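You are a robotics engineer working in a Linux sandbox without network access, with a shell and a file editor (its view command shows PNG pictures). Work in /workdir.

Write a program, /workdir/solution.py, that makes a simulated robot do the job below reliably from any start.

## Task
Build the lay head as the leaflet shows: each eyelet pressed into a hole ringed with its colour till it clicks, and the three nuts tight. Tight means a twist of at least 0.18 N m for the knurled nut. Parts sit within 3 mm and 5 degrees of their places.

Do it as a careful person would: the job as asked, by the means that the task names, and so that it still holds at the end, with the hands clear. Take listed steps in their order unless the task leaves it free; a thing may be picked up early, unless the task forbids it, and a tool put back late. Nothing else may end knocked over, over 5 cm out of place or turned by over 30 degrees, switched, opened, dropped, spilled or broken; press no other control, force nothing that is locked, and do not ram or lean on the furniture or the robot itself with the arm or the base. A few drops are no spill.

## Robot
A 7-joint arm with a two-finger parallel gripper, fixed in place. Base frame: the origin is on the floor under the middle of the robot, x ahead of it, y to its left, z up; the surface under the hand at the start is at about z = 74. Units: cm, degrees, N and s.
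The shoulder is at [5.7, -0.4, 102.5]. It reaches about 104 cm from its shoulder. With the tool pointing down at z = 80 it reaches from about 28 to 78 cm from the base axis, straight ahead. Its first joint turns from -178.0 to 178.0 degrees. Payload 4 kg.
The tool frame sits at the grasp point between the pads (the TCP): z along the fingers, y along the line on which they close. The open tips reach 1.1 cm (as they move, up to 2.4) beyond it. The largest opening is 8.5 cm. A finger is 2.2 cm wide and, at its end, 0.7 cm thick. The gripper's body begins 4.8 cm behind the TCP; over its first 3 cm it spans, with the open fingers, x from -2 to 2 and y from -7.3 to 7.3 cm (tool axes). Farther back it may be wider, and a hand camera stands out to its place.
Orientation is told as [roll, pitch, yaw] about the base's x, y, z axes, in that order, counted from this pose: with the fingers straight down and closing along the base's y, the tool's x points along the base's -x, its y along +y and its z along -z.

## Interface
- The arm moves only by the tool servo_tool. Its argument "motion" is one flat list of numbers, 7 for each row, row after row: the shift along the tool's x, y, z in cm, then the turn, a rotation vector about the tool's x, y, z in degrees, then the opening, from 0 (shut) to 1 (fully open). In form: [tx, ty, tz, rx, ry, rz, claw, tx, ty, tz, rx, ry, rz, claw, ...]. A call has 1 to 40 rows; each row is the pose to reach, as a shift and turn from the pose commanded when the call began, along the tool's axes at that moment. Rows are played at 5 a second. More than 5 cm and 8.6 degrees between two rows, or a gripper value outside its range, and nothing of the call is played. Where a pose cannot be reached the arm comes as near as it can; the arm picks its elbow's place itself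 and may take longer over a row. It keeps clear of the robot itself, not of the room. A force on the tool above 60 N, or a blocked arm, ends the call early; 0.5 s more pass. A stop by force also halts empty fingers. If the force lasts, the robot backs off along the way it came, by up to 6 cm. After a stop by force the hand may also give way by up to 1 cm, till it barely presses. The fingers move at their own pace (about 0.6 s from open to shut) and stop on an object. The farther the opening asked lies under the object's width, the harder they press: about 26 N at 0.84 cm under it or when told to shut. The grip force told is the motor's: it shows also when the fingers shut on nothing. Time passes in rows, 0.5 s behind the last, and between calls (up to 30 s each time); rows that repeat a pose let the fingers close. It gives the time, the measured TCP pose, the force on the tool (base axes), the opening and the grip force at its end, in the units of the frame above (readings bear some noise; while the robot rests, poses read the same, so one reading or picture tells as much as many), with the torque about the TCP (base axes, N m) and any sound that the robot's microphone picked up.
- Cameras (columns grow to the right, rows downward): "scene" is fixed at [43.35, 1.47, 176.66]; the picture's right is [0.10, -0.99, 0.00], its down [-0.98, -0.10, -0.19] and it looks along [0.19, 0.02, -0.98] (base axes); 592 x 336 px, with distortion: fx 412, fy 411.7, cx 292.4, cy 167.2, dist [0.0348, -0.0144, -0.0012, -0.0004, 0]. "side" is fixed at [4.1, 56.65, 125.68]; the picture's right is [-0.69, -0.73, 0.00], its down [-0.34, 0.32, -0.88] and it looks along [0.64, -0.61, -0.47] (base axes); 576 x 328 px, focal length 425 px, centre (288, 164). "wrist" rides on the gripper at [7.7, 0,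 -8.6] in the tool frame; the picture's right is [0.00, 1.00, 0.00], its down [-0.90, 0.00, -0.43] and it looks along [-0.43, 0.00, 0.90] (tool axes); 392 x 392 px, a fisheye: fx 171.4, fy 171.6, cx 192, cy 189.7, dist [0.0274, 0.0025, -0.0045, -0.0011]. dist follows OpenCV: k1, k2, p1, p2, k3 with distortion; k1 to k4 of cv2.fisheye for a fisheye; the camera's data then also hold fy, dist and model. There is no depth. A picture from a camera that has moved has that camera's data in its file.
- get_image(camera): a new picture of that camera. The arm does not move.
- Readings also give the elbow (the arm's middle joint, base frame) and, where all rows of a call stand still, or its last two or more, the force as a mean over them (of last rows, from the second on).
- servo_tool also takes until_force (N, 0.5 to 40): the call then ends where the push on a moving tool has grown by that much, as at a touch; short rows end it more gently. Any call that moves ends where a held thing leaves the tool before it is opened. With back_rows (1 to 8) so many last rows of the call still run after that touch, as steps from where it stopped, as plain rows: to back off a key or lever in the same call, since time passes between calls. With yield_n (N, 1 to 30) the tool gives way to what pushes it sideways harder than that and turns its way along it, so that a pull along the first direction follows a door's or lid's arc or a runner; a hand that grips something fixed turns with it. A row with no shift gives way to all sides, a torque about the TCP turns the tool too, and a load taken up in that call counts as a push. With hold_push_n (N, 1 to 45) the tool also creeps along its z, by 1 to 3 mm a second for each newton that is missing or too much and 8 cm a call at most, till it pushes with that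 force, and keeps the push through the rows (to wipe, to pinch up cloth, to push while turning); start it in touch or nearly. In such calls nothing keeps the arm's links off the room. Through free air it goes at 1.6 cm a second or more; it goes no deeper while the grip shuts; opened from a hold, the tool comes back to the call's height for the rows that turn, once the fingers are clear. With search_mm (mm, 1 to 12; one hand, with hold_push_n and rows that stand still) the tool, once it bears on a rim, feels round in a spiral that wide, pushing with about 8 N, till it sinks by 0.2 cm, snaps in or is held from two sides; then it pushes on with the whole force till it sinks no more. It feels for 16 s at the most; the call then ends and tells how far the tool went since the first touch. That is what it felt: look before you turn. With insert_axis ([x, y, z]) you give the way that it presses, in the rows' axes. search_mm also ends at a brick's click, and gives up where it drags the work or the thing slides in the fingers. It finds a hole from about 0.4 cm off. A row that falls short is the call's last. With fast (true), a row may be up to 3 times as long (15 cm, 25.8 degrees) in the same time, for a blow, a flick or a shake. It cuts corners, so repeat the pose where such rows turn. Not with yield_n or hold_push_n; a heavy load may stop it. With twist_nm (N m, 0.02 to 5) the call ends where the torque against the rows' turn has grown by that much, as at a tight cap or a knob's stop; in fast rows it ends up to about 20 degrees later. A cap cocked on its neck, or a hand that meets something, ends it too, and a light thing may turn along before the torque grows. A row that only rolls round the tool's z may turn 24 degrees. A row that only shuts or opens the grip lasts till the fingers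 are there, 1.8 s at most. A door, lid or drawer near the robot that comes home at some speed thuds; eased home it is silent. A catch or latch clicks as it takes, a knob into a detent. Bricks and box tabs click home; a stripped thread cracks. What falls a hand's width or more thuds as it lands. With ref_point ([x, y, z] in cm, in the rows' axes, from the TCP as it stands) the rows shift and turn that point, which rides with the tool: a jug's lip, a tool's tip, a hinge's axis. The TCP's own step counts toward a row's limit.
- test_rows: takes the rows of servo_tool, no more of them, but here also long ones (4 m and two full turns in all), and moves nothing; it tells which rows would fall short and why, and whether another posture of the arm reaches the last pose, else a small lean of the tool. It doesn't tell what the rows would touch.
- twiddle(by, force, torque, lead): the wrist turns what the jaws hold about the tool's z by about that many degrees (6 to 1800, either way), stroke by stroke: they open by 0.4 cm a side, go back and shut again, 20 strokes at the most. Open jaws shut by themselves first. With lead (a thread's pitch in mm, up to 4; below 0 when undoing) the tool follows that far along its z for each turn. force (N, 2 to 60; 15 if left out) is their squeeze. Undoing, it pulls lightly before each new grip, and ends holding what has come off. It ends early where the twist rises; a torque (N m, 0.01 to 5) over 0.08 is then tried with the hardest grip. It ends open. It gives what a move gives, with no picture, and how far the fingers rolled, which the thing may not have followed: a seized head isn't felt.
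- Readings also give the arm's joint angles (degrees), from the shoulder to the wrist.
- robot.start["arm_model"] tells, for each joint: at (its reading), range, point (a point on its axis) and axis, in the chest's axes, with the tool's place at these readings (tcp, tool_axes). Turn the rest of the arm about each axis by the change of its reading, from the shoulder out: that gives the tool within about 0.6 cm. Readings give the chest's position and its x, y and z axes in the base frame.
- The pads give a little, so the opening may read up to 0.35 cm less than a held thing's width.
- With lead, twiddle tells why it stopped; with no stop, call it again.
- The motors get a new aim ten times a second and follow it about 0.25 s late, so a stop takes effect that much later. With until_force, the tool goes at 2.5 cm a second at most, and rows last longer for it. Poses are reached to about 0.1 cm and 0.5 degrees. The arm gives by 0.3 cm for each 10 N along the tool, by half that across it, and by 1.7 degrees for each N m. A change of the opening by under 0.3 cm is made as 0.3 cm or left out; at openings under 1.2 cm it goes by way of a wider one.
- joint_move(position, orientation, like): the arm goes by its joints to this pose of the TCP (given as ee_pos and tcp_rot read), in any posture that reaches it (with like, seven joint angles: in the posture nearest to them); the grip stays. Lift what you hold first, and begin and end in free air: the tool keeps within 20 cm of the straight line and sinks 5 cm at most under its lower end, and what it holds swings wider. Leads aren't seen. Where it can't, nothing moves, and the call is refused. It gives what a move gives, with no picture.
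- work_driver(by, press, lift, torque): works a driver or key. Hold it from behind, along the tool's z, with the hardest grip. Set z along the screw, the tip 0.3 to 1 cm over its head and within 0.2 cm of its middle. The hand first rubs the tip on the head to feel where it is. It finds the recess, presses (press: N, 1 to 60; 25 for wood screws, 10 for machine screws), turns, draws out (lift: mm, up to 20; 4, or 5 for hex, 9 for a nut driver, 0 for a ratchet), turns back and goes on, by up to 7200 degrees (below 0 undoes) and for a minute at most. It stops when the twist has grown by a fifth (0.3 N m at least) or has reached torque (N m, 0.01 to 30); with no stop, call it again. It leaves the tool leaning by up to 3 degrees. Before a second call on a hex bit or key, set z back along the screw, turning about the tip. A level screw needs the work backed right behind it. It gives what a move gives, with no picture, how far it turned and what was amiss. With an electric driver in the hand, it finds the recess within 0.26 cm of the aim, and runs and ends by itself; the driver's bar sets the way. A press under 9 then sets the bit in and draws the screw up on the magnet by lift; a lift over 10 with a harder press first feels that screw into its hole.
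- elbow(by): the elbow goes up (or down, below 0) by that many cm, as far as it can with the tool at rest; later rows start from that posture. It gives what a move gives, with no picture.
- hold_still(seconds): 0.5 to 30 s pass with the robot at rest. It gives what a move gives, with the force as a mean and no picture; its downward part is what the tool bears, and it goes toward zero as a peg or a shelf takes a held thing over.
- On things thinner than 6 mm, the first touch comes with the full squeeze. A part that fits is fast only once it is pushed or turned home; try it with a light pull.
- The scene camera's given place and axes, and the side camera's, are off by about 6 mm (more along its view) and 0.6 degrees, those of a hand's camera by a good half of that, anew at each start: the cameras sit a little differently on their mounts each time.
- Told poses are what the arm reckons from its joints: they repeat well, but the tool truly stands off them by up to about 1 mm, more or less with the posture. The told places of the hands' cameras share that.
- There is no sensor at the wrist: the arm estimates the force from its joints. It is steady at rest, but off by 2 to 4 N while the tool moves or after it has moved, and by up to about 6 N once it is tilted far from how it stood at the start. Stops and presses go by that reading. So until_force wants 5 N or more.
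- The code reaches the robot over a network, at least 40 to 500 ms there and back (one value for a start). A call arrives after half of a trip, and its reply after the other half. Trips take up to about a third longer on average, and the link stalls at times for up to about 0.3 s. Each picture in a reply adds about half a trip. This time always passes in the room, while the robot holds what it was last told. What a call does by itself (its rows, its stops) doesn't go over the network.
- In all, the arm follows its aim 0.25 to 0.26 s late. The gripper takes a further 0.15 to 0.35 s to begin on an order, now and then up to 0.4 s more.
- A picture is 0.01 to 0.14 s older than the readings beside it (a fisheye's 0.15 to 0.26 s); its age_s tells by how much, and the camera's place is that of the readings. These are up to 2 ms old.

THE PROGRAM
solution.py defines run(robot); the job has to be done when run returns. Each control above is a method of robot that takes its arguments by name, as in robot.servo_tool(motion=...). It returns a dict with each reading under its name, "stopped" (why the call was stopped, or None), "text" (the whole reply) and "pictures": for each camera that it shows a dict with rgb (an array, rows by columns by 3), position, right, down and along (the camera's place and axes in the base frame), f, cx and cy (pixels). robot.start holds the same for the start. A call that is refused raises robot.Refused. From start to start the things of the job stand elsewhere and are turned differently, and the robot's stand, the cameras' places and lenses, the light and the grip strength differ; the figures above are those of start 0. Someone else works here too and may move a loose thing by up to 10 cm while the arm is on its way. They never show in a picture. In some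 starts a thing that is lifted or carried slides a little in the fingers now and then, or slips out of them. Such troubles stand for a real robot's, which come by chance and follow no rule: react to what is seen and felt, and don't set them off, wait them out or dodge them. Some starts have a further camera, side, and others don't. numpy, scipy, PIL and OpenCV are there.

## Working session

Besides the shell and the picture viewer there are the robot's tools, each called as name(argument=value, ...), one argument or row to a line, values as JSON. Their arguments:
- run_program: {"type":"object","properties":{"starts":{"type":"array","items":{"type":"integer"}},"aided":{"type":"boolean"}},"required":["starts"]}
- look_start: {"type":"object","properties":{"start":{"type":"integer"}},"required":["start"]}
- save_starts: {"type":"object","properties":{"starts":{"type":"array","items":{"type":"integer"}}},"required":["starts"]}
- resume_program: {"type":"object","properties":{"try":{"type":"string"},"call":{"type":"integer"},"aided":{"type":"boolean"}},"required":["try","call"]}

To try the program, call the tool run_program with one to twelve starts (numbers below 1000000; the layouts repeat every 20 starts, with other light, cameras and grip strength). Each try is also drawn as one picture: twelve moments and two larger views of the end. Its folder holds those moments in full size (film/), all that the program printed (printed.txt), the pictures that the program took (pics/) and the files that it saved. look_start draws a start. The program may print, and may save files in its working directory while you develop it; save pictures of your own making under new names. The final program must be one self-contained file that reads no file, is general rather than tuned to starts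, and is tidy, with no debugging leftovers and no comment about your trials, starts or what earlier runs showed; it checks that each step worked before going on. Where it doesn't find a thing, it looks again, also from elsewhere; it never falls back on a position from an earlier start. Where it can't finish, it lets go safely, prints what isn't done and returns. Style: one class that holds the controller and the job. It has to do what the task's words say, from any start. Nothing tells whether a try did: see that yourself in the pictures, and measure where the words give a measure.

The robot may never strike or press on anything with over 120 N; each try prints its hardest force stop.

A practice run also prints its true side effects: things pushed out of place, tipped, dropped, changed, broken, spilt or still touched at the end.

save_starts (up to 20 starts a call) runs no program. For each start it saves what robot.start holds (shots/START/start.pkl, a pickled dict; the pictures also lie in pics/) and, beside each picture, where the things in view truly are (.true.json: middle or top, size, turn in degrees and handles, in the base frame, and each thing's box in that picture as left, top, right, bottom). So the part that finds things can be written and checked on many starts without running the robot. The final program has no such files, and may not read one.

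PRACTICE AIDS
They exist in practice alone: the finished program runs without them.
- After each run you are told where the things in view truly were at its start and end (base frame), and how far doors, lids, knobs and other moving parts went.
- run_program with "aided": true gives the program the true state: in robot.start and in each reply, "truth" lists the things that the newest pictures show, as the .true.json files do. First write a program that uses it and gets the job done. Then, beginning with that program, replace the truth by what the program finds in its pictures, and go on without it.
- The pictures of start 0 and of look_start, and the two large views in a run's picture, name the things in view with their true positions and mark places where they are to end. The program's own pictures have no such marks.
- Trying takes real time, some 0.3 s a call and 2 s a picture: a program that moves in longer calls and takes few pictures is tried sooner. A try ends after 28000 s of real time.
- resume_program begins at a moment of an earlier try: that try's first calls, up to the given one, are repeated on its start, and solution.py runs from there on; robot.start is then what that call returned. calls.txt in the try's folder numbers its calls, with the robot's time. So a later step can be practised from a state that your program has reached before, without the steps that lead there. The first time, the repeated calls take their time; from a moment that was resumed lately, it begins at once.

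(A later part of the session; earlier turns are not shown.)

```bash
cd /workdir; cat dev/p3_ctrl.py
```

```text
# ---------------------------------------------------------------- the controller and the job

class LayHeadBuilder:
    """Takes the arm through the leaflet's steps and checks each by sight, touch or sound."""

    def __init__(self, robot):
        self.robot = robot
        self.sounds = ""
        self.read(robot.start)
        self.aim, self.stance = self.tool, stance_of(self.tool, 0)
        self.opening = FULL_GAP
        self.mount = np.zeros(6)
        self.table = TABLE_LEVEL
        self.plate = None
        self.colours = []                              # of the rings, hole by hole
        self.fitted = []                               # (kind, seat in the plate's frame)
        self.stock = []                                # the loose parts seen: kind, pose, quality
        self.held = None

    # ------------------------------------------------------------ moving

    def read(self, reply):
        self.reply, self.gap = reply, reply["finger_gap"]
        rotation = Rotation.from_euler("xyz", reply["tcp_rot"], degrees=True).as_matrix() @ FINGERS_DOWN
        self.tool = np.array(reply["ee_pos"], float), rotation
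        self.sounds += str(reply.get("heard") or "")

    def resync(self, turned=0.0):
        """Takes the measured pose for the commanded one, after a call that moved the arm by itself."""
        self.aim, self.stance = self.tool, stance_of(self.tool, self.stance[3] + turned)

    def move(self, *path, gap=None, step=4.0, rest=0, **options):
        """Moves through stances on straight lines. Returns whether a force ended the move."""
        self.opening = self.opening if gap is None else min(gap, FULL_GAP)
        stances = [self.stance]
        for goal in path:
            change = goal - stances[-1]
            count = int(np.ceil(max(np.linalg.norm(change[:3]) / step, np.linalg.norm(change[3:]) / 7, 1)))
            stances += list(np.linspace(stances[-1], goal, count + 1)[1:])
        stances += stances[-1:] * rest
        for first in range(1, len(stances), 24):
            leg = stances[first:first + 24]
            rows = [[*relative(self.aim, stance[:3]),
                     *Rotation.from_matrix(self.aim[1].T @ hand_rotation(*stance[3:])).as_rotvec(degrees=True),
                     self.opening / FULL_GAP] for stance in leg]
            self.read(self.robot.servo_tool(motion=np.ravel(rows).tolist(), **options))
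            stop = self.reply["stopped"] or ""
            if "row's line" in stop and "until_force" in options:
                along = leg[-1] - self.stance
                self.stance = self.stance + along * ((self.tool[0] - self.stance[:3]) @ along[:3]
                                                     / (along[:3] @ along[:3]))
                self.aim = pose_of(self.stance)
            elif stop or "hold_push_n" in options:
                self.resync()
            else:
                self.stance, self.aim = leg[-1], pose_of(leg[-1])
            self.check_held()
            if stop:
                return True
        return False

    def check_held(self):
        if self.held and self.gap < self.held.gap - 0.3:
            self.held = None
            raise RuntimeError("the part slipped out of the fingers")

    def clear_level(self):
        """The height of the TCP at which the fingers and what they hold pass over the work."""
        below = 2.6
        if self.held:
            below = max(below, self.held.grasp[0][2] + PARTS[self.held.kind].height)
        return self.table + PLATE_HEIGHT + STUD_HEIGHT + 2.2 + below

    def travel(self, goal, gap=None):
        """Goes up, across and down to a stance."""
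        level = self.clear_level()
        up, over = (within_reach(raised(stance, max(level - stance[2], 0))) for stance in (self.stance, goal))
        path = [up, up] * bool(up[2] > self.stance[2] + 0.3) + [over] + [over, goal] * bool(over[2] > goal[2])
        if self.move(*path, gap=gap, step=3.0 if self.held else 4.0, rest=1):
            raise RuntimeError("the way was blocked: " + self.reply["stopped"])

    def take_work_posture(self):
        """Flips the wrist, high over the near edge of the table."""
        for place in ([44, 8, 106], [48, 0, 104], [44, -10, 108], [40, 20, 104], [40, -20, 104], [52, 4, 100]):
            try:
                self.read(self.robot.joint_move(position=place, orientation=[0, 0, 0], like=WORK_POSTURE))
            except self.robot.Refused:
                continue
            self.resync()
            return
        raise RuntimeError("the arm cannot take its working posture")

    # ------------------------------------------------------------ looking

    def look(self):
        """A picture from the hand at rest; the commanded pose is also drawn towards the measured one."""
        self.read(self.robot.hold_still(seconds=0.5))
        self.check_held()
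        drift = 0.25 * (self.tool[0] - self.aim[0])
        self.stance, self.aim = self.stance + np.r_[drift, 0, 0], (self.aim[0] + drift, self.aim[1])
        picture = self.robot.get_image(camera="wrist")["pictures"]["wrist"]
        return make_view(picture, self.tool, self.gap, self.mount)

    def views_of_table(self, near):
        """Pictures from a fan of viewpoints over the table, beginning with those nearest to a point."""
        for radius, tilt, bearings in ((62, 12, range(-36, 37, 18)), (70, 24, range(-27, 28, 18)),
                                       (46, 0, range(-45, 46, 30)), (62, 12, (-54, 54))):
            for angle in sorted(bearings, key=lambda angle: abs(angle - bearing(near))):
                x, y, _ = SHOULDER + polar(radius, angle)
                self.travel(within_reach(np.array([x, y, self.table + 18, angle, tilt])),
                            gap=None if self.held else FULL_GAP)
                yield self.look()

    def solids(self):
        """What stands on the plate or hangs over it, as cylinders in the plate's frame."""
        solids = [(*polar(*stud)[:2], 0, STUD_HEIGHT, STUD_RADIUS + 0.2) for stud in STUDS]
        parts = [(kind, seat) for kind, seat in self.fitted if kind not in EYELETS]
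        if self.held:
            parts.append((self.held.kind, compose(inverse(self.plate), self.held_pose())))
        for kind, pose in parts:
            solids += [(*top[:2], top[2] - height, top[2], radius + 0.15)
                       for top, radius, height in cylinders(kind, pose)]
        return solids

    def fit_plate(self, view, pose, freedom=(0.5, 0.5, 0, 0, 0, 2), search=2):
        filled = [(kind, seat) for kind, seat in self.fitted if kind in EYELETS]
        solids = self.solids()
        return fit_edges(view, lambda eye: plate_model(eye, filled, solids), pose, freedom, search)

    def detect_plate(self, view, freedom=(1, 1, 0, 0, 0, 4)):
        """The best fit of the plate anywhere in a picture."""
        thirds = (0, 120, 240) if self.fitted else (0,)
        fits = [self.fit_plate(view, (centre, turn([0, 0, third]) @ rotation), freedom, search=3)
                for centre, rotation in find_plate(view, self.table + PLATE_HEIGHT) for third in thirds]
        return max(fits, key=lambda fit: fit.quality, default=SimpleNamespace(quality=0))

    def over_plate(self, height, yaw=0.0):
        return within_reach(np.array([*(self.plate[0] + height * UP), yaw, 0.0]))

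    def search_plate(self, freedom=(1, 1, 0, 0, 0, 4)):
        """Looks over the table until the plate shows, and then again from right above it."""
        for view in self.views_of_table(self.plate[0] if self.plate else polar(60, 0)):
            rough = self.detect_plate(view, freedom)
            if rough.quality > 0.3:
                self.plate = self.plate or rough.pose
                self.travel(within_reach(np.array([*rough.pose[0][:2] + [2, 0], self.table + 17, 0, 0])))
                fit = self.detect_plate(self.look(), freedom)
                if fit.quality > 0.7:
                    self.plate = (np.r_[fit.pose[0][:2], self.table + PLATE_HEIGHT], turn([0, 0, heading(fit.pose[1])]))
                    return
        raise RuntimeError("the lay plate is not to be seen")

    def measure_table(self):
        """Touches the middle of the plate with shut fingers."""
        yaw = wrapped(heading(self.plate[1]), 60)
        self.travel(self.over_plate(12, yaw), gap=0)
        touching = self.over_plate(tip_length(0), yaw)
        if self.move(raised(touching, 1.2), step=0.5, until_force=8) \
                or not self.move(raised(touching, -1.5), step=0.2, until_force=6):
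            raise RuntimeError("the plate was not where it was seen")
        self.move(raised(self.stance, -0.3), rest=1)
        level = self.tool[0][2] - tip_length(0)
        self.table, self.plate[0][2] = level - PLATE_HEIGHT, level

    def calibrate(self):
        """Finds the camera's true mount from pictures of the plate all round, and reads the rings."""
        views, fits = [], []
        for aside, height, yaw in ((0, 11.5, -100), (-6, 18, -50), (8, 11.5, 0), (-8, 11.5, 0),
                                   (6, 18, 50), (0, 11.5, 100)):
            self.travel(self.over_plate(height, yaw) + [0, aside, 0, 0, 0], gap=FULL_GAP)
            views.append(self.look())
        for freedom, search in (((1, 1, 0.5, 1, 1, 2), 9), ((0.1, 0.1, 0.1, 0.2, 0.2, 0.3), 0)):
            fits = [self.fit_plate(view, self.plate, freedom, search) for view in views]
            if min(fit.quality for fit in fits) < 0.7:
                raise RuntimeError("the plate did not stay in sight")
            mount, self.plate, error = adjust_mount(views, fits, self.plate)
        if error > 0.2:
            raise RuntimeError("the pictures of the plate disagree")
        self.mount = mount
        self.colours = ring_kinds(views, self.plate)

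    def prepare(self):
        self.search_plate(freedom=(1, 1, 0.5, 1, 1, 4))
        self.measure_table()
        self.calibrate()
        for view in islice(self.views_of_table(polar(60, -90)), 5):
            self.notice(view, PARTS)

    def track_plate(self, view):
        """Brings the plate's pose up to date. Returns how far the plate has moved."""
        before = self.plate
        fit = self.fit_plate(view, self.plate)
        if fit.quality < 0.7:
            fit = self.detect_plate(view)
        if fit.quality > 0.7:
            self.plate = fit.pose
        else:
            self.search_plate()
        return level_distance(apply(before, polar(9, [0, 120, 240])), apply(self.plate, polar(9, [0, 120, 240]))).max()

    def notice(self, view, kinds):
        """Adds the loose parts in a picture to the stock; where two claim one spot, the clearer wins."""
        seen = []
        for kind in kinds:
            for fit in find_parts(view, kind, self.table + PARTS[kind].stored):
                ray = fit.pose[0] - view.eye
                if level_distance(view.eye + ray * (self.plate[0][2] - view.eye[2]) / ray[2], self.plate[0]) > PLATE_RADIUS:
                    seen.append(SimpleNamespace(kind=kind, pose=fit.pose, quality=fit.quality,
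                                                ray=ray / np.linalg.norm(ray), size=PARTS[kind].radius / np.linalg.norm(ray)))
        for item in seen:
            if not any(other.quality > item.quality and np.linalg.norm(other.ray - item.ray) < other.size for other in seen):
                self.stock = [old for old in self.stock if old.kind != item.kind
                              or level_distance(old.pose[0], item.pose[0]) > 1.5] + [item]

    def find(self, kind):
        """A loose part of a kind: the clearest and handiest that is known, else the first that shows."""
        views = self.views_of_table(self.tool[0])
        while not any(item.kind == kind for item in self.stock):
            view = next(views, None)
            if view is None:
                raise RuntimeError(f"no {kind} is to be seen")
            self.notice(view, PARTS)
        return max((item for item in self.stock if item.kind == kind),
                   key=lambda item: min(item.quality, 0.85) - 0.001 * level_distance(item.pose[0], SHOULDER))

    # ------------------------------------------------------------ planning grasps

    def obstacles(self, near, without=None):
        """Spheres that stand for the things round a point."""
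        posts = [(apply(self.plate, polar(*stud, STUD_HEIGHT)), STUD_RADIUS, STUD_HEIGHT) for stud in STUDS]
        for kind, seat in self.fitted:
            posts += cylinders(kind, compose(self.plate, seat))
        for item in self.stock:
            if item is not without:
                posts += cylinders(item.kind, item.pose)
        return np.vstack([[0, 0, 0, 0]] + [post(top, radius, height) for top, radius, height in posts
                                           if 0.5 < level_distance(top, near) < 16])

    def best_stance(self, kind, grasp, top, yaws, rise, obstacles):
        """Of these yaws, the stance at a part's top with room for the fingers, in reach up to a rise above."""
        best, best_merit = None, -np.inf
        for yaw in yaws:
            stance = holding_stance(grasp, top, yaw)
            if reach(raised(stance, rise)) < (FULL_REACH if kind == "nut" else EASY_REACH):
                room = hand_clearance(pose_of(stance), 2 * PARTS[kind].radius + 1.2, obstacles)
                merit = min(room, 0.8) - 0.004 * abs(yaw - bearing(top))
                if room > 0.1 and merit > best_merit:
                    best, best_merit = stance, merit
        return best

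    def placing_stance(self, kind, grasp, seat):
        top = apply(self.plate, seat[0])
        yaws = range(30 if kind == "nut" else -90, 91, 5)
        if kind == "carrier":
            yaws = [wrapped(heading(self.plate[1]) - grasp_angles(grasp)[1], 120) + third for third in (-120, 0, 120)]
            yaws = [yaw for yaw in yaws if abs(yaw) < 100]
        rise = STUD_HEIGHT + 0.7 + PARTS[kind].height - PARTS[kind].seat
        obstacles = self.obstacles(top)
        if kind in ("nut", "die"):
            obstacles = obstacles[obstacles[:, 2] > top[2] - 1.0]
        return self.best_stance(kind, grasp, top, yaws, rise, np.vstack([[0, 0, 0, 0], obstacles]))

    def picking_stance(self, item, seat):
        """The least tilted stance in which a part can be both taken and fitted."""
        obstacles = self.obstacles(item.pose[0], without=item)
        yaws = range(-90, 91, 5)
        if item.kind == "carrier":
            yaws = wrapped(heading(item.pose[1]), 60) + np.array([-60, 0, 60])
        for tilt in range(0, 39, 2):
            stance = self.best_stance(item.kind, plan_grasp(item.kind, tilt), item.pose[0], yaws, 4, obstacles)
            if stance is not None:
                grasp = plan_grasp(item.kind, tilt, heading(item.pose[1]) - stance[3])
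                if self.placing_stance(item.kind, grasp, seat) is not None:
                    return stance
        raise RuntimeError(f"there is no room to take the {item.kind}")

    # ------------------------------------------------------------ taking and placing

    def held_pose(self):
        return compose(self.tool, self.held.grasp)

    def fit_held(self, view):
        return fit_part(from_hand(view, self.mount), self.held.kind, self.held.grasp,
                        (0.3, 0.1, 0.3, 0, 3, 3 * (self.held.kind == "carrier")), search=2)

    def close_in(self, kind, seat):
        """Brings the open fingers over a part, looking from high up and again from close by."""
        part = PARTS[kind]
        for _ in range(8):
            item = self.find(kind)
            stance = self.picking_stance(item, seat)
            self.travel(within_reach(raised(stance, max(self.clear_level() - stance[2], 5))), gap=2 * part.radius + 1.2)
            self.stock = [other for other in self.stock if other is not item]
            known = list(self.stock)
            self.notice(self.look(), [kind])
            item = next((new for new in self.stock if not any(new is old for old in known)
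                         and level_distance(new.pose[0], item.pose[0]) < 1.5), None)
            if item is None:
                continue
            stance = self.picking_stance(item, seat)
            self.move(within_reach(raised(stance, 6)), rest=1)
            if not self.move(raised(stance, part.grip + 1.2), step=1.0, rest=1, until_force=10):
                fit = fit_part(self.look(), kind, item.pose, (0.3, 0.3, 0, 0, 0, 2 * (kind == "carrier")), search=2)
                if fit.quality > 0.7:
                    item.pose = fit.pose
                    return item, holding_stance(plan_grasp(kind, stance[4]), item.pose[0], stance[3])
        raise RuntimeError(f"no {kind} stays in place to be taken")

    def take(self, kind, seat):
        part = PARTS[kind]
        item, stance = self.close_in(kind, seat)
        self.stock = [other for other in self.stock if other is not item]
        self.move(raised(stance, part.grip + 0.6))
        self.move(stance, step=0.4, until_force=6)
        if self.tool[0][2] > stance[2] + 0.3:
            raise RuntimeError(f"the fingers met something beside the {kind}")
        self.move(self.stance, gap=0, rest=3)
        if abs(self.gap - 2 * part.radius) > 0.25:
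            raise RuntimeError(f"the fingers did not shut on the {kind}")
        position, rotation = compose(inverse(self.tool), item.pose)
        self.held = SimpleNamespace(kind=kind, gap=self.gap, origin=item.pose, grasp=(
            position * [1, 0, 1], plan_grasp(kind, stance[4], heading(item.pose[1]) - stance[3])[1]))
        self.fit_held(self.look())
        self.move(raised(self.stance, 2.5), step=0.6)

    def ease(self):
        """Stops pushing or pulling."""
        if abs(self.tool[0][2] - self.stance[2]) > 0.1:
            self.move(raised(self.stance, self.tool[0][2] - self.stance[2]))

    def release(self):
        """Opens the fingers a little and draws them up clear of the part."""
        part, self.held = PARTS[self.held.kind], None
        self.ease()
        self.move(self.stance, gap=2 * part.radius + 1.0, rest=2)
        self.move(raised(self.stance, part.grip + 1.0), step=1.0)

    def height_over(self, seat):
        return self.held_pose()[0][2] - apply(self.plate, seat[0])[2]

    def line_up(self, seat):
        """Brings the held part to just above its hole or stud. Returns the stance that seats it."""
        kind = self.held.kind
        for _ in range(5):
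            stance = self.placing_stance(kind, self.held.grasp, seat)
            if stance is None:
                raise RuntimeError(f"there is no room to fit the {kind}")
            self.travel(within_reach(raised(stance, self.clear_level() - stance[2])))
            for rise in (PARTS[kind].entry + 0.7, None):
                view = self.look()
                self.fit_held(view)
                if self.track_plate(view) > 0.5:
                    break
                yaw = stance[3]
                if kind == "carrier":
                    yaw += wrapped(heading(self.plate[1]) - grasp_angles(self.held.grasp)[1] - yaw, 120)
                stance = holding_stance(self.held.grasp, apply(self.plate, seat[0]), yaw)
                if rise is None:
                    return stance
                self.move(within_reach(raised(stance, self.stance[2] - stance[2] - 1)))
                if self.move(raised(stance, rise), step=1.0, rest=1, until_force=10):
                    break
        raise RuntimeError(f"the {kind} cannot be lined up")

    def lower(self, stance, seat, rest_on=0.0):
        """Lowers the held part until it bears. Returns how far above its seat that is."""
        self.move(raised(stance, PARTS[self.held.kind].entry + 0.4))
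        self.move(raised(stance, PARTS[self.held.kind].entry - 0.4), step=0.15, until_force=7) \
            or self.move(raised(stance, rest_on - 0.5), step=0.3, until_force=7)
        return self.height_over(seat)

    def feel_in(self, seat):
        """Feels round with a part that bears on a rim. Returns how far above its seat it ends."""
        self.move(self.stance, rest=3, hold_push_n=9, search_mm=4, insert_axis=(-self.aim[1][2]).tolist())
        return self.height_over(seat)

    def insert(self, kind, seat, deep_enough):
        """Takes a part and lowers it into its hole or on its stud, to within deep_enough of its seat."""
        if not self.held:
            self.take(kind, seat)
        stance = self.line_up(seat)
        left = self.lower(stance, seat)
        if left > deep_enough:
            self.feel_in(seat)
            self.move(raised(self.stance, -self.height_over(seat) - 0.5), step=0.3, until_force=7)
            left = self.height_over(seat)
        if left > deep_enough:
            raise RuntimeError(f"the {kind} stops {left:.1f} cm above its seat")

    # ------------------------------------------------------------ the steps

    def press(self, forces):
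        """Presses straight down, ever harder, until something clicks."""
        self.sounds = ""
        for force in forces:
            self.move(raised(self.stance, -3.0), step=0.25, until_force=force)
            if "snap" in self.sounds or "click" in self.sounds:
                return True
        return False

    def fit_eyelet(self, kind, seat):
        self.insert(kind, seat, deep_enough=PARTS[kind].entry - 0.12)
        clicked = self.press((20, 36))
        self.release()
        if not clicked:
            self.move(self.stance, gap=0, rest=2)
            self.move(raised(self.stance, -3), step=0.3, until_force=6)
            if not self.press((30, 40)):
                raise RuntimeError(f"the {kind} eyelet did not click")

    def fit_loose(self, kind, seat):
        self.insert(kind, seat, deep_enough=0.6)
        self.release()

    def start_nut(self, kind, seat):
        """Sets a nut on its stud, gives it a third of a turn and tries it with a light pull."""
        if not self.held:
            self.take(kind, seat)
        entry = PARTS[kind].entry
        if abs(self.lower(self.line_up(seat), seat, rest_on=entry) - entry) > 0.4:
            raise RuntimeError("the nut does not rest on its stud")
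        self.move(raised(self.stance, -0.3))
        self.move(self.stance + [0, 0, -0.05, -120, 0], rest=1)
        level = self.tool[0][2]
        self.move(raised(self.stance, 0.65), rest=2)
        if self.tool[0][2] > level + 0.17:
            raise RuntimeError("the nut did not catch its thread")
        self.ease()

    def tighten_nut(self, kind, seat):
        """Runs a nut down, and makes sure with one slow turn that it bears the twist."""
        held, self.held = self.held, None
        for _ in range(6):
            joint = self.reply["joint angles"][6]
            self.read(self.robot.twiddle(by=1800, force=15, torque=NUT_TORQUE, lead=NUT_PITCH))
            self.resync(turned=self.reply["joint angles"][6] - joint)
            if self.reply["stopped"]:
                break
        self.move(self.stance * [1, 1, 1, 0, 0], gap=self.gap)
        self.move(self.stance, gap=0, rest=3)
        self.held = held
        self.height_over(seat)
        self.move(*[self.stance - [0, 0, 0, angle, 0] for angle in range(2, 31, 2)], twist_nm=NUT_TORQUE + 0.05)
        self.release()

    def fit_nut(self, kind, seat):
        self.start_nut(kind, seat)
        self.tighten_nut(kind, seat)

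    def steps(self):
        """The leaflet's steps in their order: (how, kind, seat in the plate's frame)."""
        steps = [(self.fit_eyelet, kind, hole) for kind in EYELETS
                 for hole, colour in zip(HOLES, self.colours) if colour == kind]
        steps += [(self.fit_loose, "spacer", stud) for stud in STUDS] + [(self.fit_loose, "carrier", (0, 0))]
        steps += [(self.fit_nut, "nut", stud) for stud in STUDS] + [(self.fit_loose, "die", (0, 0))]
        return [(how, kind, (polar(*place, PARTS[kind].seat), np.eye(3))) for how, kind, place in steps]

    def persist(self, action, *arguments):
        """Does a step, and tries again with the hand drawn back when it goes wrong."""
        for tries_left in range(3, -1, -1):
            try:
                return action(*arguments)
            except RuntimeError as trouble:
                if not tries_left:
                    raise
                print(f"Trying again: {trouble}")
                self.draw_back()

    def draw_back(self):
        if not self.held:
            self.move(self.stance, gap=self.gap + 1.0, rest=2)
        self.move(within_reach(raised(self.stance, max(self.clear_level() - self.stance[2], 0))), step=1.5)

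    def build(self):
        self.take_work_posture()
        self.persist(self.prepare)
        for how, kind, seat in self.steps():
            self.persist(how, kind, seat)
            self.fitted.append((kind, seat))
        self.travel(self.over_plate(18) + [-4, 0, 0, 0, 0], gap=FULL_GAP)
        self.look()


def run(robot):
    LayHeadBuilder(robot).build()
```

```bash
cd /workdir; cat dev/tail_log.py; cat dev/lg.sh; cat dev/vt.py
```

```text
# ---- dev logging
import pickle as _pk, time as _t, traceback as _tb
np.set_printoptions(suppress=True,precision=2,linewidth=250)
_L=open('short.log','w'); _S=dict(n=0,depth=0,truth=None,b=None,calls=0)
def log(*a): print(' '*_S['depth'],*a,file=_L,flush=True)
_SKIP=('time_s','ee_pos','tcp_rot','ft_force','moment','finger_gap','finger_force','stopped','text','pictures','truth','elbow','chest position','chest axes','joint angles',"joints allow a turn about the tool's z of",'arm_model','mean force')
def _r(x):
    if isinstance(x,SimpleNamespace):
        if hasattr(x,'quality'): return f"fit({_r(getattr(x,'pose',None))},q={x.quality:.2f},n={getattr(x,'count',0)})"
        if hasattr(x,'image'): return 'view'
        return '{'+','.join(f'{k}={_r(v)}' for k,v in vars(x).items())+'}'
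    if isinstance(x,tuple) and len(x)==2 and getattr(x[1],'shape',0)==(3,3): return f"P({np.round(x[0],2)},{Rotation.from_matrix(x[1]).as_rotvec(degrees=True).round(1)})"
    if isinstance(x,(list,tuple)): return '['+','.join(_r(v) for v in x[:14])+']'
    if callable(x): return x.__name__
    if isinstance(x,dict): return ''
    if isinstance(x,float): return f'{x:.2f}'
    return str(x)[:150]
class _Proxy:
    def __init__(s,r): s._r=r; s.start=r.start; s.Refused=r.Refused
    def __getattr__(s,name):
        f=getattr(s._r,name)
        def g(**kw):
            try: l=f(**kw)
            except s.Refused as e: log('REFUSED',name,e); raise
            _S['calls']+=1; b=_S['b']
            if name=='get_image':
                p=dict(l['pictures'][kw['camera']]); p['png']=cv2.imencode('.png',p.pop('rgb'))[1]
                _pk.dump(dict(p,ee=b.tool[0],R=b.tool[1],gap=b.gap,mount=b.mount,truth=l.get('truth'),plate=b.plate,held=b.held and vars(b.held),fitted=b.fitted,table=b.table),open(f"v{_S['n']:03d}.pkl",'wb'))
                log(f"#{_S['calls']} PIC v{_S['n']:03d}"); _S['n']+=1; return l
            if name=='test_rows': log(l['text']); return l
            e=''
            if name=='servo_tool':
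                e=np.array(l['ee_pos'])-apply(b.aim,kw['motion'][-7:-4])
            st=(l['stopped'] or '').replace('the force on the tool changed by as much as was asked; the commanded pose now lies on the row\'s line, as far along as the tool got','TOUCH')
            log(f"#{_S['calls']}",name[:5],l['time_s'],np.array(l['ee_pos']),l['tcp_rot'],'e',e,'F',l.get('mean force') or l['ft_force'],'Mz',l['moment'][2],'g',l['finger_gap'],l['finger_force'],'q',np.round(l['joint angles']).astype(int) if name!='hold_still' else '',{k:v for k,v in kw.items() if k not in('motion','seconds')} or '',st,{k:v for k,v in l.items() if k not in _SKIP and not k.startswith('stopped')} or '')
            return l
        return g
def _wrap(name,f):
    def g(s,*a,**k):
        _S['b']=s; quiet=name in('fit_plate','fit_held','detect_plate','height_over','track_plate','picking_stance','find')
        if not quiet: log('>',name,*[_r(x) for x in a],k or '')
        _S['depth']+=1
        try: out=f(s,*a,**k)
        except Exception as e:
            _S['depth']-=1; log('!',name,repr(e))
            if not isinstance(e,RuntimeError): log(_tb.format_exc())
            raise
        _S['depth']-=1
        if out is not None: log('<',name,_r(out))
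        return out
    return g
for _n,_f in list(vars(LayHeadBuilder).items()):
    if callable(_f) and _n not in('__init__','read','resync','move','check_held','clear_level','look','solids','over_plate','held_pose','views_of_table','travel','obstacles','best_stance','placing_stance','steps','persist','build'): setattr(LayHeadBuilder,_n,_wrap(_n,_f))
_run=run
def run(robot):
    try: _run(_Proxy(robot))
    except Exception as e: print('CRASH',repr(e)); log(_tb.format_exc())
    finally:
        b=_S['b']; log('END mount',b.mount,'plate',_r(b.plate),'table',b.table,b.colours,'cpu',_t.process_time())
#!/bin/bash
# lg.sh rundir from-pattern occurrence nlines
L=$(ls -d /workdir/runs/$1*)/short.log
n=$(grep -n -- "$2" $L | sed -n "${3}p" | cut -d: -f1)
sed -n "$((n-${5:-0})),$((n+$4))p" $L | grep -v "hold_ " | sed 's/ q \[[^]]*\]//; s/stopped in row//; s/{.until_force.: \([0-9]*\)}/uf\1/; s/  */ /g; s/\[ /[/g; s/ \]/]/g' | cut -c1-${W:-210}
exec(open('/workdir/dev/p1_head.py').read()+open('/workdir/dev/p2_vision.py').read())
import pickle,time,glob,json,sys
np.set_printoptions(suppress=True,precision=2,linewidth=200)
def rundir(r):
    r=str(r).split('_'); return glob.glob(f'/workdir/runs/{int(r[0]):03d}_'+('start'+r[1] if len(r)>1 else '*'))[0]
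def load(f,n=None,mount=None):
    if n is not None: f=f'{rundir(f)}/v{n:03d}.pkl'
    p=pickle.load(open(f,'rb'))
    if 'png' in p: p['rgb']=cv2.imdecode(p['png'],1)
    v=make_view(p,(p['ee'],p['R']),p['gap'],p.get('mount') if mount is None else mount); v.raw=p; return v
def draw(view,items,centre=None,half=100,sc=3,label=''):
    c=np.array([195,195.]) if centre is None else np.round(project(view,centre))
    im=cv2.getRectSubPix(np.clip(view.image,0,255).astype(np.uint8),(2*half+1,2*half+1),(float(c[0]),float(c[1])))
    im=cv2.resize(im,None,fx=sc,fy=sc,interpolation=cv2.INTER_CUBIC)
    for model,pose in items:
        e,px,n=visible_edges(view,model,pose)
        if not len(e): continue
        o,f=match_edges(view,e,px,n,1.0)
        for q,ok in zip((px-c+half+0.5)*sc-0.5,f): cv2.circle(im,tuple(np.round(q).astype(int)),0 if sc<4 else 1,(0,255,0) if ok else (255,0,0),-1)
    cv2.putText(im,label,(3,12),0,0.4,(255,255,255),1); return im
def sheet(ims,cols,out='/tmp/a.png'):
    while len(ims)%cols: ims.append(ims[0]*0)
    cv2.imwrite(out,np.vstack([np.hstack(ims[i:i+cols]) for i in range(0,len(ims),cols)])[...,::-1])
pm=lambda k:(lambda eye:part_model(k,eye))
studs=[(*polar(*s)[:2],0,6.5,0.6) for s in STUDS]
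if __name__=='__main__':
    # vt.py run cols n n n
    sheet([draw(load(sys.argv[1],int(n)),[],half=195,sc=1,label=n) for n in sys.argv[3:]],int(sys.argv[2]))
```

```bash
cd /workdir; for s in 3 6 7; do echo == $s; grep -n "^ *! " runs/013_start$s/short.log | cut -c1-150 | head -8; done; dev/lg.sh 013_start3 "! fit_eyelet" 1 1 32
```

```text
== 3
297: ! fit_eyelet RuntimeError('the white eyelet did not click')
351:  ! insert RuntimeError('the white stops 1.7 cm above its seat')
352: ! fit_eyelet RuntimeError('the white stops 1.7 cm above its seat')
384:  ! insert RuntimeError('the white stops 1.7 cm above its seat')
385: ! fit_eyelet RuntimeError('the white stops 1.7 cm above its seat')
417:  ! insert RuntimeError('the white stops 1.7 cm above its seat')
418: ! fit_eyelet RuntimeError('the white stops 1.7 cm above its seat')
== 6
439: ! fit_eyelet RuntimeError('the white eyelet did not click')
499:  ! insert RuntimeError('the white stops 1.6 cm above its seat')
500: ! fit_eyelet RuntimeError('the white stops 1.6 cm above its seat')
532:  ! insert RuntimeError('the white stops 1.7 cm above its seat')
533: ! fit_eyelet RuntimeError('the white stops 1.7 cm above its seat')
565:  ! insert RuntimeError('the white stops 1.6 cm above its seat')
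566: ! fit_eyelet RuntimeError('the white stops 1.6 cm above its seat')
== 7
592: ! fit_eyelet RuntimeError('the black eyelet did not click')
646:  ! insert RuntimeError('the black stops 1.7 cm above its seat')
647: ! fit_eyelet RuntimeError('the black stops 1.7 cm above its seat')
679:  ! insert RuntimeError('the black stops 1.7 cm above its seat')
680: ! fit_eyelet RuntimeError('the black stops 1.7 cm above its seat')
712:  ! insert RuntimeError('the black stops 1.6 cm above its seat')
713: ! fit_eyelet RuntimeError('the black stops 1.6 cm above its seat')
 #145 PIC v031
 < fit_held fit(P([-0.26 0.01 2.09],[-46.4 173.2 -0.3]),q=0.84,n=46)
 < fit_plate fit(P([64.2 7.16 76.22],[0. 0. -2.7]),q=1.00,n=668)
 < track_plate 0.04
 #146 servo 240.7 [72.86 9.78 87.34] [0.0, 0.1, 24.9] e [0.06 -0.06 -0.02] F [-0.1, 1.7, 0.7] Mz 0.08 g 2.09 24.6 
 #147 servo 244.4 [72.79 9.82 80.4] [0.1, 0.1, 24.9] e [-0.01 -0.02 0.04] F [1.1, 0.8, 0.8] Mz 0.1 g 2.09 25.0 uf10 
 #149 PIC v032
 < fit_held fit(P([-0.18 0.01 2.],[-46.4 173. -0.4]),q=0.87,n=48)
 < fit_plate fit(P([64.19 7.23 76.22],[0. 0. -2.7]),q=1.00,n=490)
 < track_plate 0.07
 < line_up [72.79 9.9 78.76 25. -0.]
 > lower [72.79 9.9 78.76 25. -0.] P([8.46 3.08 0.8],[0. 0. 0.]) 
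 #150 servo 246.8 [72.8 9.84 80.02] [0.1, 0.2, 24.9] e [0.01 -0.06 -0.04] F [0.1, 0.7, 0.3] Mz 0.15 g 2.09 24.4 
 #151 servo 248.6 [72.75 9.85 79.5] [0.0, 0.1, 24.9] e [-0.04 -0.05 0.24] F [-1.3, 1.9, 3.0] Mz 0.12 g 2.09 25.1 uf7 
 #152 servo 250.0 [72.75 9.87 79.4] [0.1, 0.2, 24.9] e [-0.04 -0.03 1.14] F [0.5, -0.2, -2.1] Mz 0.1 g 2.09 25.1 uf7 4: TOUCH 
 < height_over 0.64
 < lower 0.64
 > press [20,36] 
 #153 servo 252.4 [72.76 9.87 78.92] [0.1, 0.1, 24.9] e [-0.03 -0.03 2.52] F [0.3, 1.0, 1.0] Mz 0.0 g 2.09 24.6 uf20 9: TOUCH 
 #154 servo 255.4 [72.79 9.86 78.65] [0.0, 0.1, 24.9] e [-0. -0.04 2.73] F [-0.8, 1.1, 3.3] Mz 0.08 g 2.09 24.2 uf36 12: TOUCH 
 < press False
 > release 
 > ease 
 #155 servo 257.1 [72.78 9.85 78.56] [0.0, 0.1, 24.9] e [-0.01 -0.05 -0.09] F [0.78, 1.04, 1.73] Mz 0.11 g 3.05 0.0 {'heard': 'snap'}
 #156 servo 258.1 [72.75 9.86 80.29] [0.0, 0.1, 24.9] e [-0.04 -0.04 -0.04] F [0.2, 2.3, -1.2] Mz 0.01 g 3.07 0.1 
 #157 servo 259.8 [72.77 9.87 80.27] [0.0, 0.1, 24.9] e [-0.02 -0.03 -0.06] F [0.49, 2.2, -0.94] Mz 0.08 g 0.0 20.3 
 #158 servo 261.6 [72.76 9.86 79.41] [0.0, 0.1, 24.9] e [-0.03 -0.04 2.08] F [-1.3, 0.8, 1.2] Mz 0.22 g 0.0 20.2 uf6 6: TOUCH 
 > press [30,40] 
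 #159 servo 264.2 [72.75 9.87 79.41] [0.0, 0.1, 24.9] e [-0.04 -0.03 3.] F [-3.7, 0.5, 1.6] Mz 0.13 g 0.0 14.9 uf30 10: TOUCH 
 #160 servo 267.5 [72.84 9.95 79.42] [-0.1, 0.0, 24.9] e [0.05 0.05 3.01] F [-2.4, 0.1, 3.8] Mz 0.09 g 0.0 15.0 uf40 12: TOUCH 
 < press False
 ! fit_eyelet RuntimeError('the white eyelet did not click')
 > draw_back 
```

```bash
cd /workdir; for s in 1 5; do echo == $s; grep -n "^ *! " runs/013_start$s/short.log | cut -c1-150 | head -8; dev/lg.sh 013_start$s "! take" 1 3 22; done
```

```text
== 1
420:   ! take RuntimeError('the fingers met something beside the white')
421:  ! insert RuntimeError('the fingers met something beside the white')
422: ! fit_eyelet RuntimeError('the fingers met something beside the white')
 > release 
 > ease 
 #214 servo 332.8 [62.82 7.54 79.11] [-0.1, 0.2, 10.2] e [0.05 -0. 0.42] F [0.76, 0.13, -1.64] Mz 0.05 g 3.11 0.0 {'heard': 'pop'}
 #215 servo 333.8 [62.76 7.59 81.04] [0.0, 0.2, 10.2] e [-0.01 0.05 0.67] F [2.1, -0.2, -1.7] Mz -0.15 g 3.11 0.1 
 > fit_eyelet white P([-6.89 -5.79 0.8],[0. 0. 0.]) 
 > insert white P([-6.89 -5.79 0.8],[0. 0. 0.]) {'deep_enough': 0.78}
 > take white P([-6.89 -5.79 0.8],[0. 0. 0.]) 
 > close_in white P([-6.89 -5.79 0.8],[0. 0. 0.]) 
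 < find fit(P([58.49 40.16 76.43],[0. 0. 0.]),q=0.91,n=0)
 < picking_stance [58.49 40.16 78.14 35. -0.]
 #216 servo 337.1 [58.42 40.17 88.07] [-0.2, 0.1, 35.0] e [-0.07 0.01 0.54] F [1.0, 0.8, 0.2] Mz 0.04 g 3.11 0.2 
 #218 PIC v043
 > notice view [white] 
 < picking_stance [58.46 40.18 78.14 35. -0.]
 #219 servo 339.6 [58.43 40.13 84.55] [-0.2, 0.0, 35.0] e [-0.03 -0.05 0.41] F [0.0, 0.2, 1.0] Mz -0.04 g 3.11 0.0 
 #220 servo 342.1 [58.41 40.12 80.47] [-0.2, 0.0, 35.0] e [-0.05 -0.06 0.45] F [-0.2, 0.0, 2.4] Mz 0.15 g 3.11 0.1 uf10 
 #222 PIC v044
 < close_in [fit(P([58.48 40.19 76.42],[0. 0. 0.]),q=1.00,n=0),[58.48 40.19 78.14 35. -0.]]
 #223 servo 344.2 [58.45 40.19 79.72] [-0.2, 0.1, 35.0] e [-0.03 0. 0.3] F [-0.2, 0.7, 1.7] Mz 0.2 g 3.11 0.0 
 #224 servo 345.5 [58.45 40.2 78.44] [-0.2, 0.1, 35.0] e [-0.03 0.01 0.3] F [-0.4, 1.0, 1.2] Mz 0.28 g 3.11 0.1 uf6 
 ! take RuntimeError('the fingers met something beside the white')
 ! insert RuntimeError('the fingers met something beside the white')
 ! fit_eyelet RuntimeError('the fingers met something beside the white')
 > draw_back 
== 5
194:   ! take RuntimeError('the fingers met something beside the pink')
195:  ! insert RuntimeError('the fingers met something beside the pink')
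196: ! fit_eyelet RuntimeError('the fingers met something beside the pink')
 > release 
 > ease 
 #94 servo 161.1 [58.24 5.36 78.84] [0.2, 0.0, 20.0] e [-0.04 0.04 0.01] F [-1.61, -0.32, -0.1] Mz 0.05 g 3.64 0.1 
 #95 servo 162.2 [58.37 5.3 81.19] [0.2, 0.0, 20.0] e [0.09 -0.02 0.68] F [-1.4, 0.0, 0.0] Mz 0.13 g 3.64 0.0 
 > fit_eyelet pink P([1.7 -2.94 0.8],[0. 0. 0.]) 
 > insert pink P([1.7 -2.94 0.8],[0. 0. 0.]) {'deep_enough': 0.78}
 > take pink P([1.7 -2.94 0.8],[0. 0. 0.]) 
 > close_in pink P([1.7 -2.94 0.8],[0. 0. 0.]) 
 < find fit(P([58.51 24.05 76.43],[0. 0. 0.]),q=0.82,n=0)
 < picking_stance [58.51 24.05 78.11 25. -0.]
 #96 servo 165.4 [58.53 24.06 88.32] [0.1, -0.1, 25.0] e [0.02 0.01 0.78] F [-1.4, -2.4, 0.7] Mz 0.04 g 3.64 0.0 
 #98 PIC v023
 > notice view [pink] 
 < picking_stance [58.48 23.97 78.11 25. -0.]
 #99 servo 168.4 [58.43 24.01 84.67] [0.1, -0.1, 24.9] e [-0.05 0.04 0.56] F [-0.8, 0.7, -0.5] Mz -0.01 g 3.64 0.1 
 #100 servo 171.0 [58.51 23.95 80.56] [0.1, -0.1, 24.9] e [0.03 -0.02 0.57] F [-2.0, 0.4, 0.8] Mz 0.02 g 3.64 0.0 uf10 
 #102 PIC v024
 < close_in [fit(P([58.48 24.02 76.43],[0. 0. 0.]),q=1.00,n=0),[58.48 24.02 78.11 25. -0.]]
 #103 servo 173.5 [58.45 24.1 79.83] [0.1, -0.1, 25.0] e [-0.03 0.08 0.44] F [-1.9, -0.6, 0.9] Mz 0.06 g 3.64 0.0 
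 #104 servo 175.0 [58.45 24.08 78.49] [0.1, -0.1, 24.9] e [-0.03 0.06 0.38] F [-1.6, -1.7, 0.6] Mz 0.14 g 3.64 0.1 uf6 
 ! take RuntimeError('the fingers met something beside the pink')
 ! insert RuntimeError('the fingers met something beside the pink')
 ! fit_eyelet RuntimeError('the fingers met something beside the pink')
 > draw_back 
```

```bash
cd /workdir; W=260 dev/lg.sh 013_start1 "! take" 1 -20 36 | head -20; echo; W=260 dev/lg.sh 013_start5 "! take" 1 -18 34 | head -20
```

```text
 < fit_held fit(P([-0.3 0.02 2.07],[46.2 -172.3 -0.7]),q=0.82,n=40)
 < fit_plate fit(P([69.87 1.95 76.23],[0. 0. 1.5]),q=1.00,n=179)
 < track_plate 0.04
 < line_up [62.77 7.54 78.71 10. -0.]
 > lower [62.77 7.54 78.71 10. -0.] P([-6.89 5.79 0.8],[0. 0. 0.]) 
 #209 servo 322.8 [62.84 7.54 80.08] [-0.3, 0.1, 10.2] e [0.07 -0. 0.07] F [0.5, -0.6, 0.6] Mz 0.32 g 2.09 40.5 
 #210 servo 324.6 [62.87 7.53 79.49] [-0.3, 0.1, 10.3] e [0.1 -0.01 0.28] F [0.2, -0.7, 4.2] Mz 0.07 g 2.09 40.6 uf7 
 #211 servo 325.9 [62.85 7.51 79.46] [-0.3, 0.2, 10.3] e [0.08 -0.03 1.25] F [1.0, -0.6, 0.1] Mz 0.05 g 2.09 40.7 uf7 3: TOUCH 
 < height_over 0.75
 < lower 0.75
 > press [20,36] 
 #212 servo 327.7 [62.84 7.51 79.46] [-0.3, 0.1, 10.3] e [0.07 -0.03 3.] F [0.3, 0.1, 1.3] Mz 0.0 g 2.09 40.7 uf20 6: TOUCH 
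 #213 servo 330.3 [62.8 7.54 78.69] [-0.1, 0.2, 10.3] e [0.03 -0. 2.23] F [3.0, 0.5, -11.9] Mz -0.05 g 2.09 40.9 uf36 10: TOUCH {'heard': 'snap'}
 < press True
 > release 
 > ease 
 #214 servo 332.8 [62.82 7.54 79.11] [-0.1, 0.2, 10.2] e [0.05 -0. 0.42] F [0.76, 0.13, -1.64] Mz 0.05 g 3.11 0.0 {'heard': 'pop'}

 < fit_held fit(P([-0.12 0. 1.96],[-53.5 169.6 -1.]),q=0.84,n=51)
 < fit_plate fit(P([61.48 4.25 76.24],[0. 0. -18.2]),q=1.00,n=341)
 < track_plate 0.04
 < line_up [58.28 5.32 78.81 20. -0.]
 > lower [58.28 5.32 78.81 20. -0.] P([-3.4 0. 0.8],[0. 0. 0.]) 
 #91 servo 154.3 [58.35 5.29 80.03] [0.1, -0.3, 20.0] e [0.07 -0.03 -0.08] F [-1.6, -0.5, 0.1] Mz 0.05 g 2.56 36.3 
 #92 servo 156.6 [58.29 5.27 79.56] [0.1, -0.3, 20.0] e [0.01 -0.05 0.25] F [-0.2, -0.8, 1.6] Mz 0.11 g 2.56 36.6 uf7 6: TOUCH 
 < height_over 0.75
 < lower 0.75
 > press [20,36] 
 #93 servo 158.5 [58.21 5.26 78.83] [0.2, 0.0, 20.0] e [-0.07 -0.06 2.27] F [-2.6, -0.4, -14.0] Mz -0.01 g 2.56 37.1 uf20 6: TOUCH {'heard': 'snap'}
 < press True
 > release 
 > ease 
 #94 servo 161.1 [58.24 5.36 78.84] [0.2, 0.0, 20.0] e [-0.04 0.04 0.01] F [-1.61, -0.32, -0.1] Mz 0.05 g 3.64 0.1 
 #95 servo 162.2 [58.37 5.3 81.19] [0.2, 0.0, 20.0] e [0.09 -0.02 0.68] F [-1.4, 0.0, 0.0] Mz 0.13 g 3.64 0.0 
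 > fit_eyelet pink P([1.7 -2.94 0.8],[0. 0. 0.]) 
```

```bash
cd /workdir; for s in 6 7; do echo == $s; dev/lg.sh 013_start$s "! fit_eyelet" 1 0 20; done; grep -h "heard" runs/013_start*/short.log runs/009_start0/short.log | sed 's/.*heard/heard/' | sort | uniq -c
```

```text
== 6
 > lower [55.96 -0.5 78.74 0. -0.] P([-6.89 -5.79 0.8],[0. 0. 0.]) 
 #221 servo 375.1 [55.89 -0.45 80.13] [-0.1, 0.1, -0.2] e [-0.07 0.05 0.09] F [-0.9, 0.1, -0.2] Mz 0.01 g 2.09 32.5 
 #222 servo 377.1 [55.95 -0.52 79.48] [-0.1, 0.1, -0.2] e [-0.01 -0.02 0.24] F [-2.0, -0.1, 4.1] Mz 0.08 g 2.09 31.7 uf7 
 #223 servo 378.6 [55.93 -0.53 79.45] [-0.1, 0.2, -0.2] e [-0.03 -0.03 1.21] F [-1.1, 0.3, -0.7] Mz 0.04 g 2.09 32.2 uf7 3: TOUCH 
 < height_over 0.71
 < lower 0.71
 > press [20,36] 
 #224 servo 380.5 [55.94 -0.52 79.46] [-0.1, 0.1, -0.2] e [-0.02 -0.02 3.01] F [-0.6, 0.5, -0.8] Mz 0.04 g 2.09 31.6 uf20 6: TOUCH 
 #225 servo 383.6 [55.95 -0.53 78.63] [0.1, -0.2, 0.0] e [-0.01 -0.03 2.17] F [-1.2, 0.9, -0.3] Mz 0.03 g 2.09 31.9 uf36 12: TOUCH 
 < press False
 > release 
 > ease 
 #226 servo 385.4 [55.97 -0.53 78.63] [-0.3, 0.3, 0.0] e [0.01 -0.03 0.] F [-0.58, 0.38, -0.5] Mz 0.05 g 3.17 0.1 {'heard': 'snap'}
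 #227 servo 386.6 [55.93 -0.52 80.32] [-0.3, 0.2, 0.0] e [-0.03 -0.02 0.01] F [-0.9, 0.3, -0.3] Mz -0.12 g 3.17 0.0 
 #228 servo 388.7 [55.92 -0.51 80.29] [-0.3, 0.3, 0.0] e [-0.04 -0.01 -0.02] F [-0.9, 0.31, -0.4] Mz -0.12 g 0.0 25.8 
 #229 servo 390.6 [55.89 -0.51 79.42] [-0.3, 0.3, 0.0] e [-0.07 -0.01 2.11] F [-2.2, 0.8, 1.0] Mz 0.04 g 0.0 26.3 uf6 5: TOUCH 
 > press [30,40] 
 #230 servo 392.9 [55.91 -0.53 79.42] [-0.4, 0.0, -0.1] e [-0.05 -0.03 3.] F [-2.0, 0.3, 1.4] Mz 0.04 g 0.0 26.0 uf30 7: TOUCH 
 #231 servo 395.6 [55.86 -0.52 79.42] [-0.5, 0.1, 0.0] e [-0.1 -0.02 3.] F [-3.0, 0.3, 4.2] Mz 0.08 g 0.0 24.6 uf40 10: TOUCH 
 < press False
 ! fit_eyelet RuntimeError('the white eyelet did not click')
== 7
 > lower [65.83 15.06 78.73 0. -0.] P([4.5 7.79 0.8],[0. 0. 0.]) 
 #299 servo 447.6 [65.76 15.04 79.99] [0.0, 0.1, -0.1] e [-0.07 -0.02 -0.04] F [-1.0, 0.4, -1.0] Mz 0.16 g 2.07 25.2 
 #300 servo 449.5 [65.82 15.05 79.45] [0.0, 0.1, -0.1] e [-0.01 -0.01 0.22] F [-1.4, -0.2, 3.1] Mz 0.16 g 2.07 24.9 uf7 
 #301 servo 450.8 [65.8 15.05 79.44] [0.0, 0.1, -0.1] e [-0.03 -0.01 1.21] F [-0.5, 0.5, 0.1] Mz -0.01 g 2.07 24.7 uf7 3: TOUCH 
 < height_over 0.71
 < lower 0.71
 > press [20,36] 
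 #302 servo 452.8 [65.79 15.04 79.41] [0.0, 0.1, 0.0] e [-0.04 -0.02 2.97] F [-0.9, 0.7, -0.6] Mz 0.09 g 2.07 24.9 uf20 7: TOUCH 
 #303 servo 456.0 [65.83 15.02 78.62] [0.0, 0.0, 0.0] e [0. -0.04 2.21] F [-2.3, -1.9, 1.9] Mz 0.07 g 2.07 25.0 uf36 12: TOUCH 
 < press False
 > release 
 > ease 
 #304 servo 457.7 [65.81 15.03 78.55] [0.0, 0.0, 0.0] e [-0.02 -0.03 -0.07] F [-0.93, -0.44, 0.76] Mz 0.09 g 3.16 0.3 {'heard': 'snap'}
 #305 servo 458.8 [65.84 15.04 80.29] [0.0, 0.0, -0.1] e [0.01 -0.02 -0.01] F [-0.9, 0.1, -0.8] Mz -0.16 g 3.16 0.2 
 #306 servo 460.5 [65.83 15.05 80.26] [0.0, 0.0, 0.0] e [0. -0.01 -0.04] F [-0.69, 0.73, -1.06] Mz -0.15 g 0.0 20.5 
 #307 servo 462.2 [65.77 15.06 79.39] [0.0, 0.0, 0.0] e [-0.06 -0. 2.09] F [-0.6, 1.5, -0.2] Mz 0.26 g 0.0 20.3 uf6 5: TOUCH 
 > press [30,40] 
 #308 servo 464.6 [65.74 15.04 79.39] [0.0, 0.1, 0.0] e [-0.09 -0.02 3.] F [-2.6, 1.0, 2.2] Mz 0.15 g 0.0 14.9 uf30 9: TOUCH 
 #309 servo 467.7 [65.88 15.02 79.39] [-0.2, 0.3, -0.1] e [0.05 -0.04 3.] F [-3.1, -0.2, 4.2] Mz 0.19 g 0.0 15.6 uf40 12: TOUCH 
 < press False
 ! fit_eyelet RuntimeError('the black eyelet did not click')
      1 heard': 'pop'}
     69 heard': 'snap'}
```

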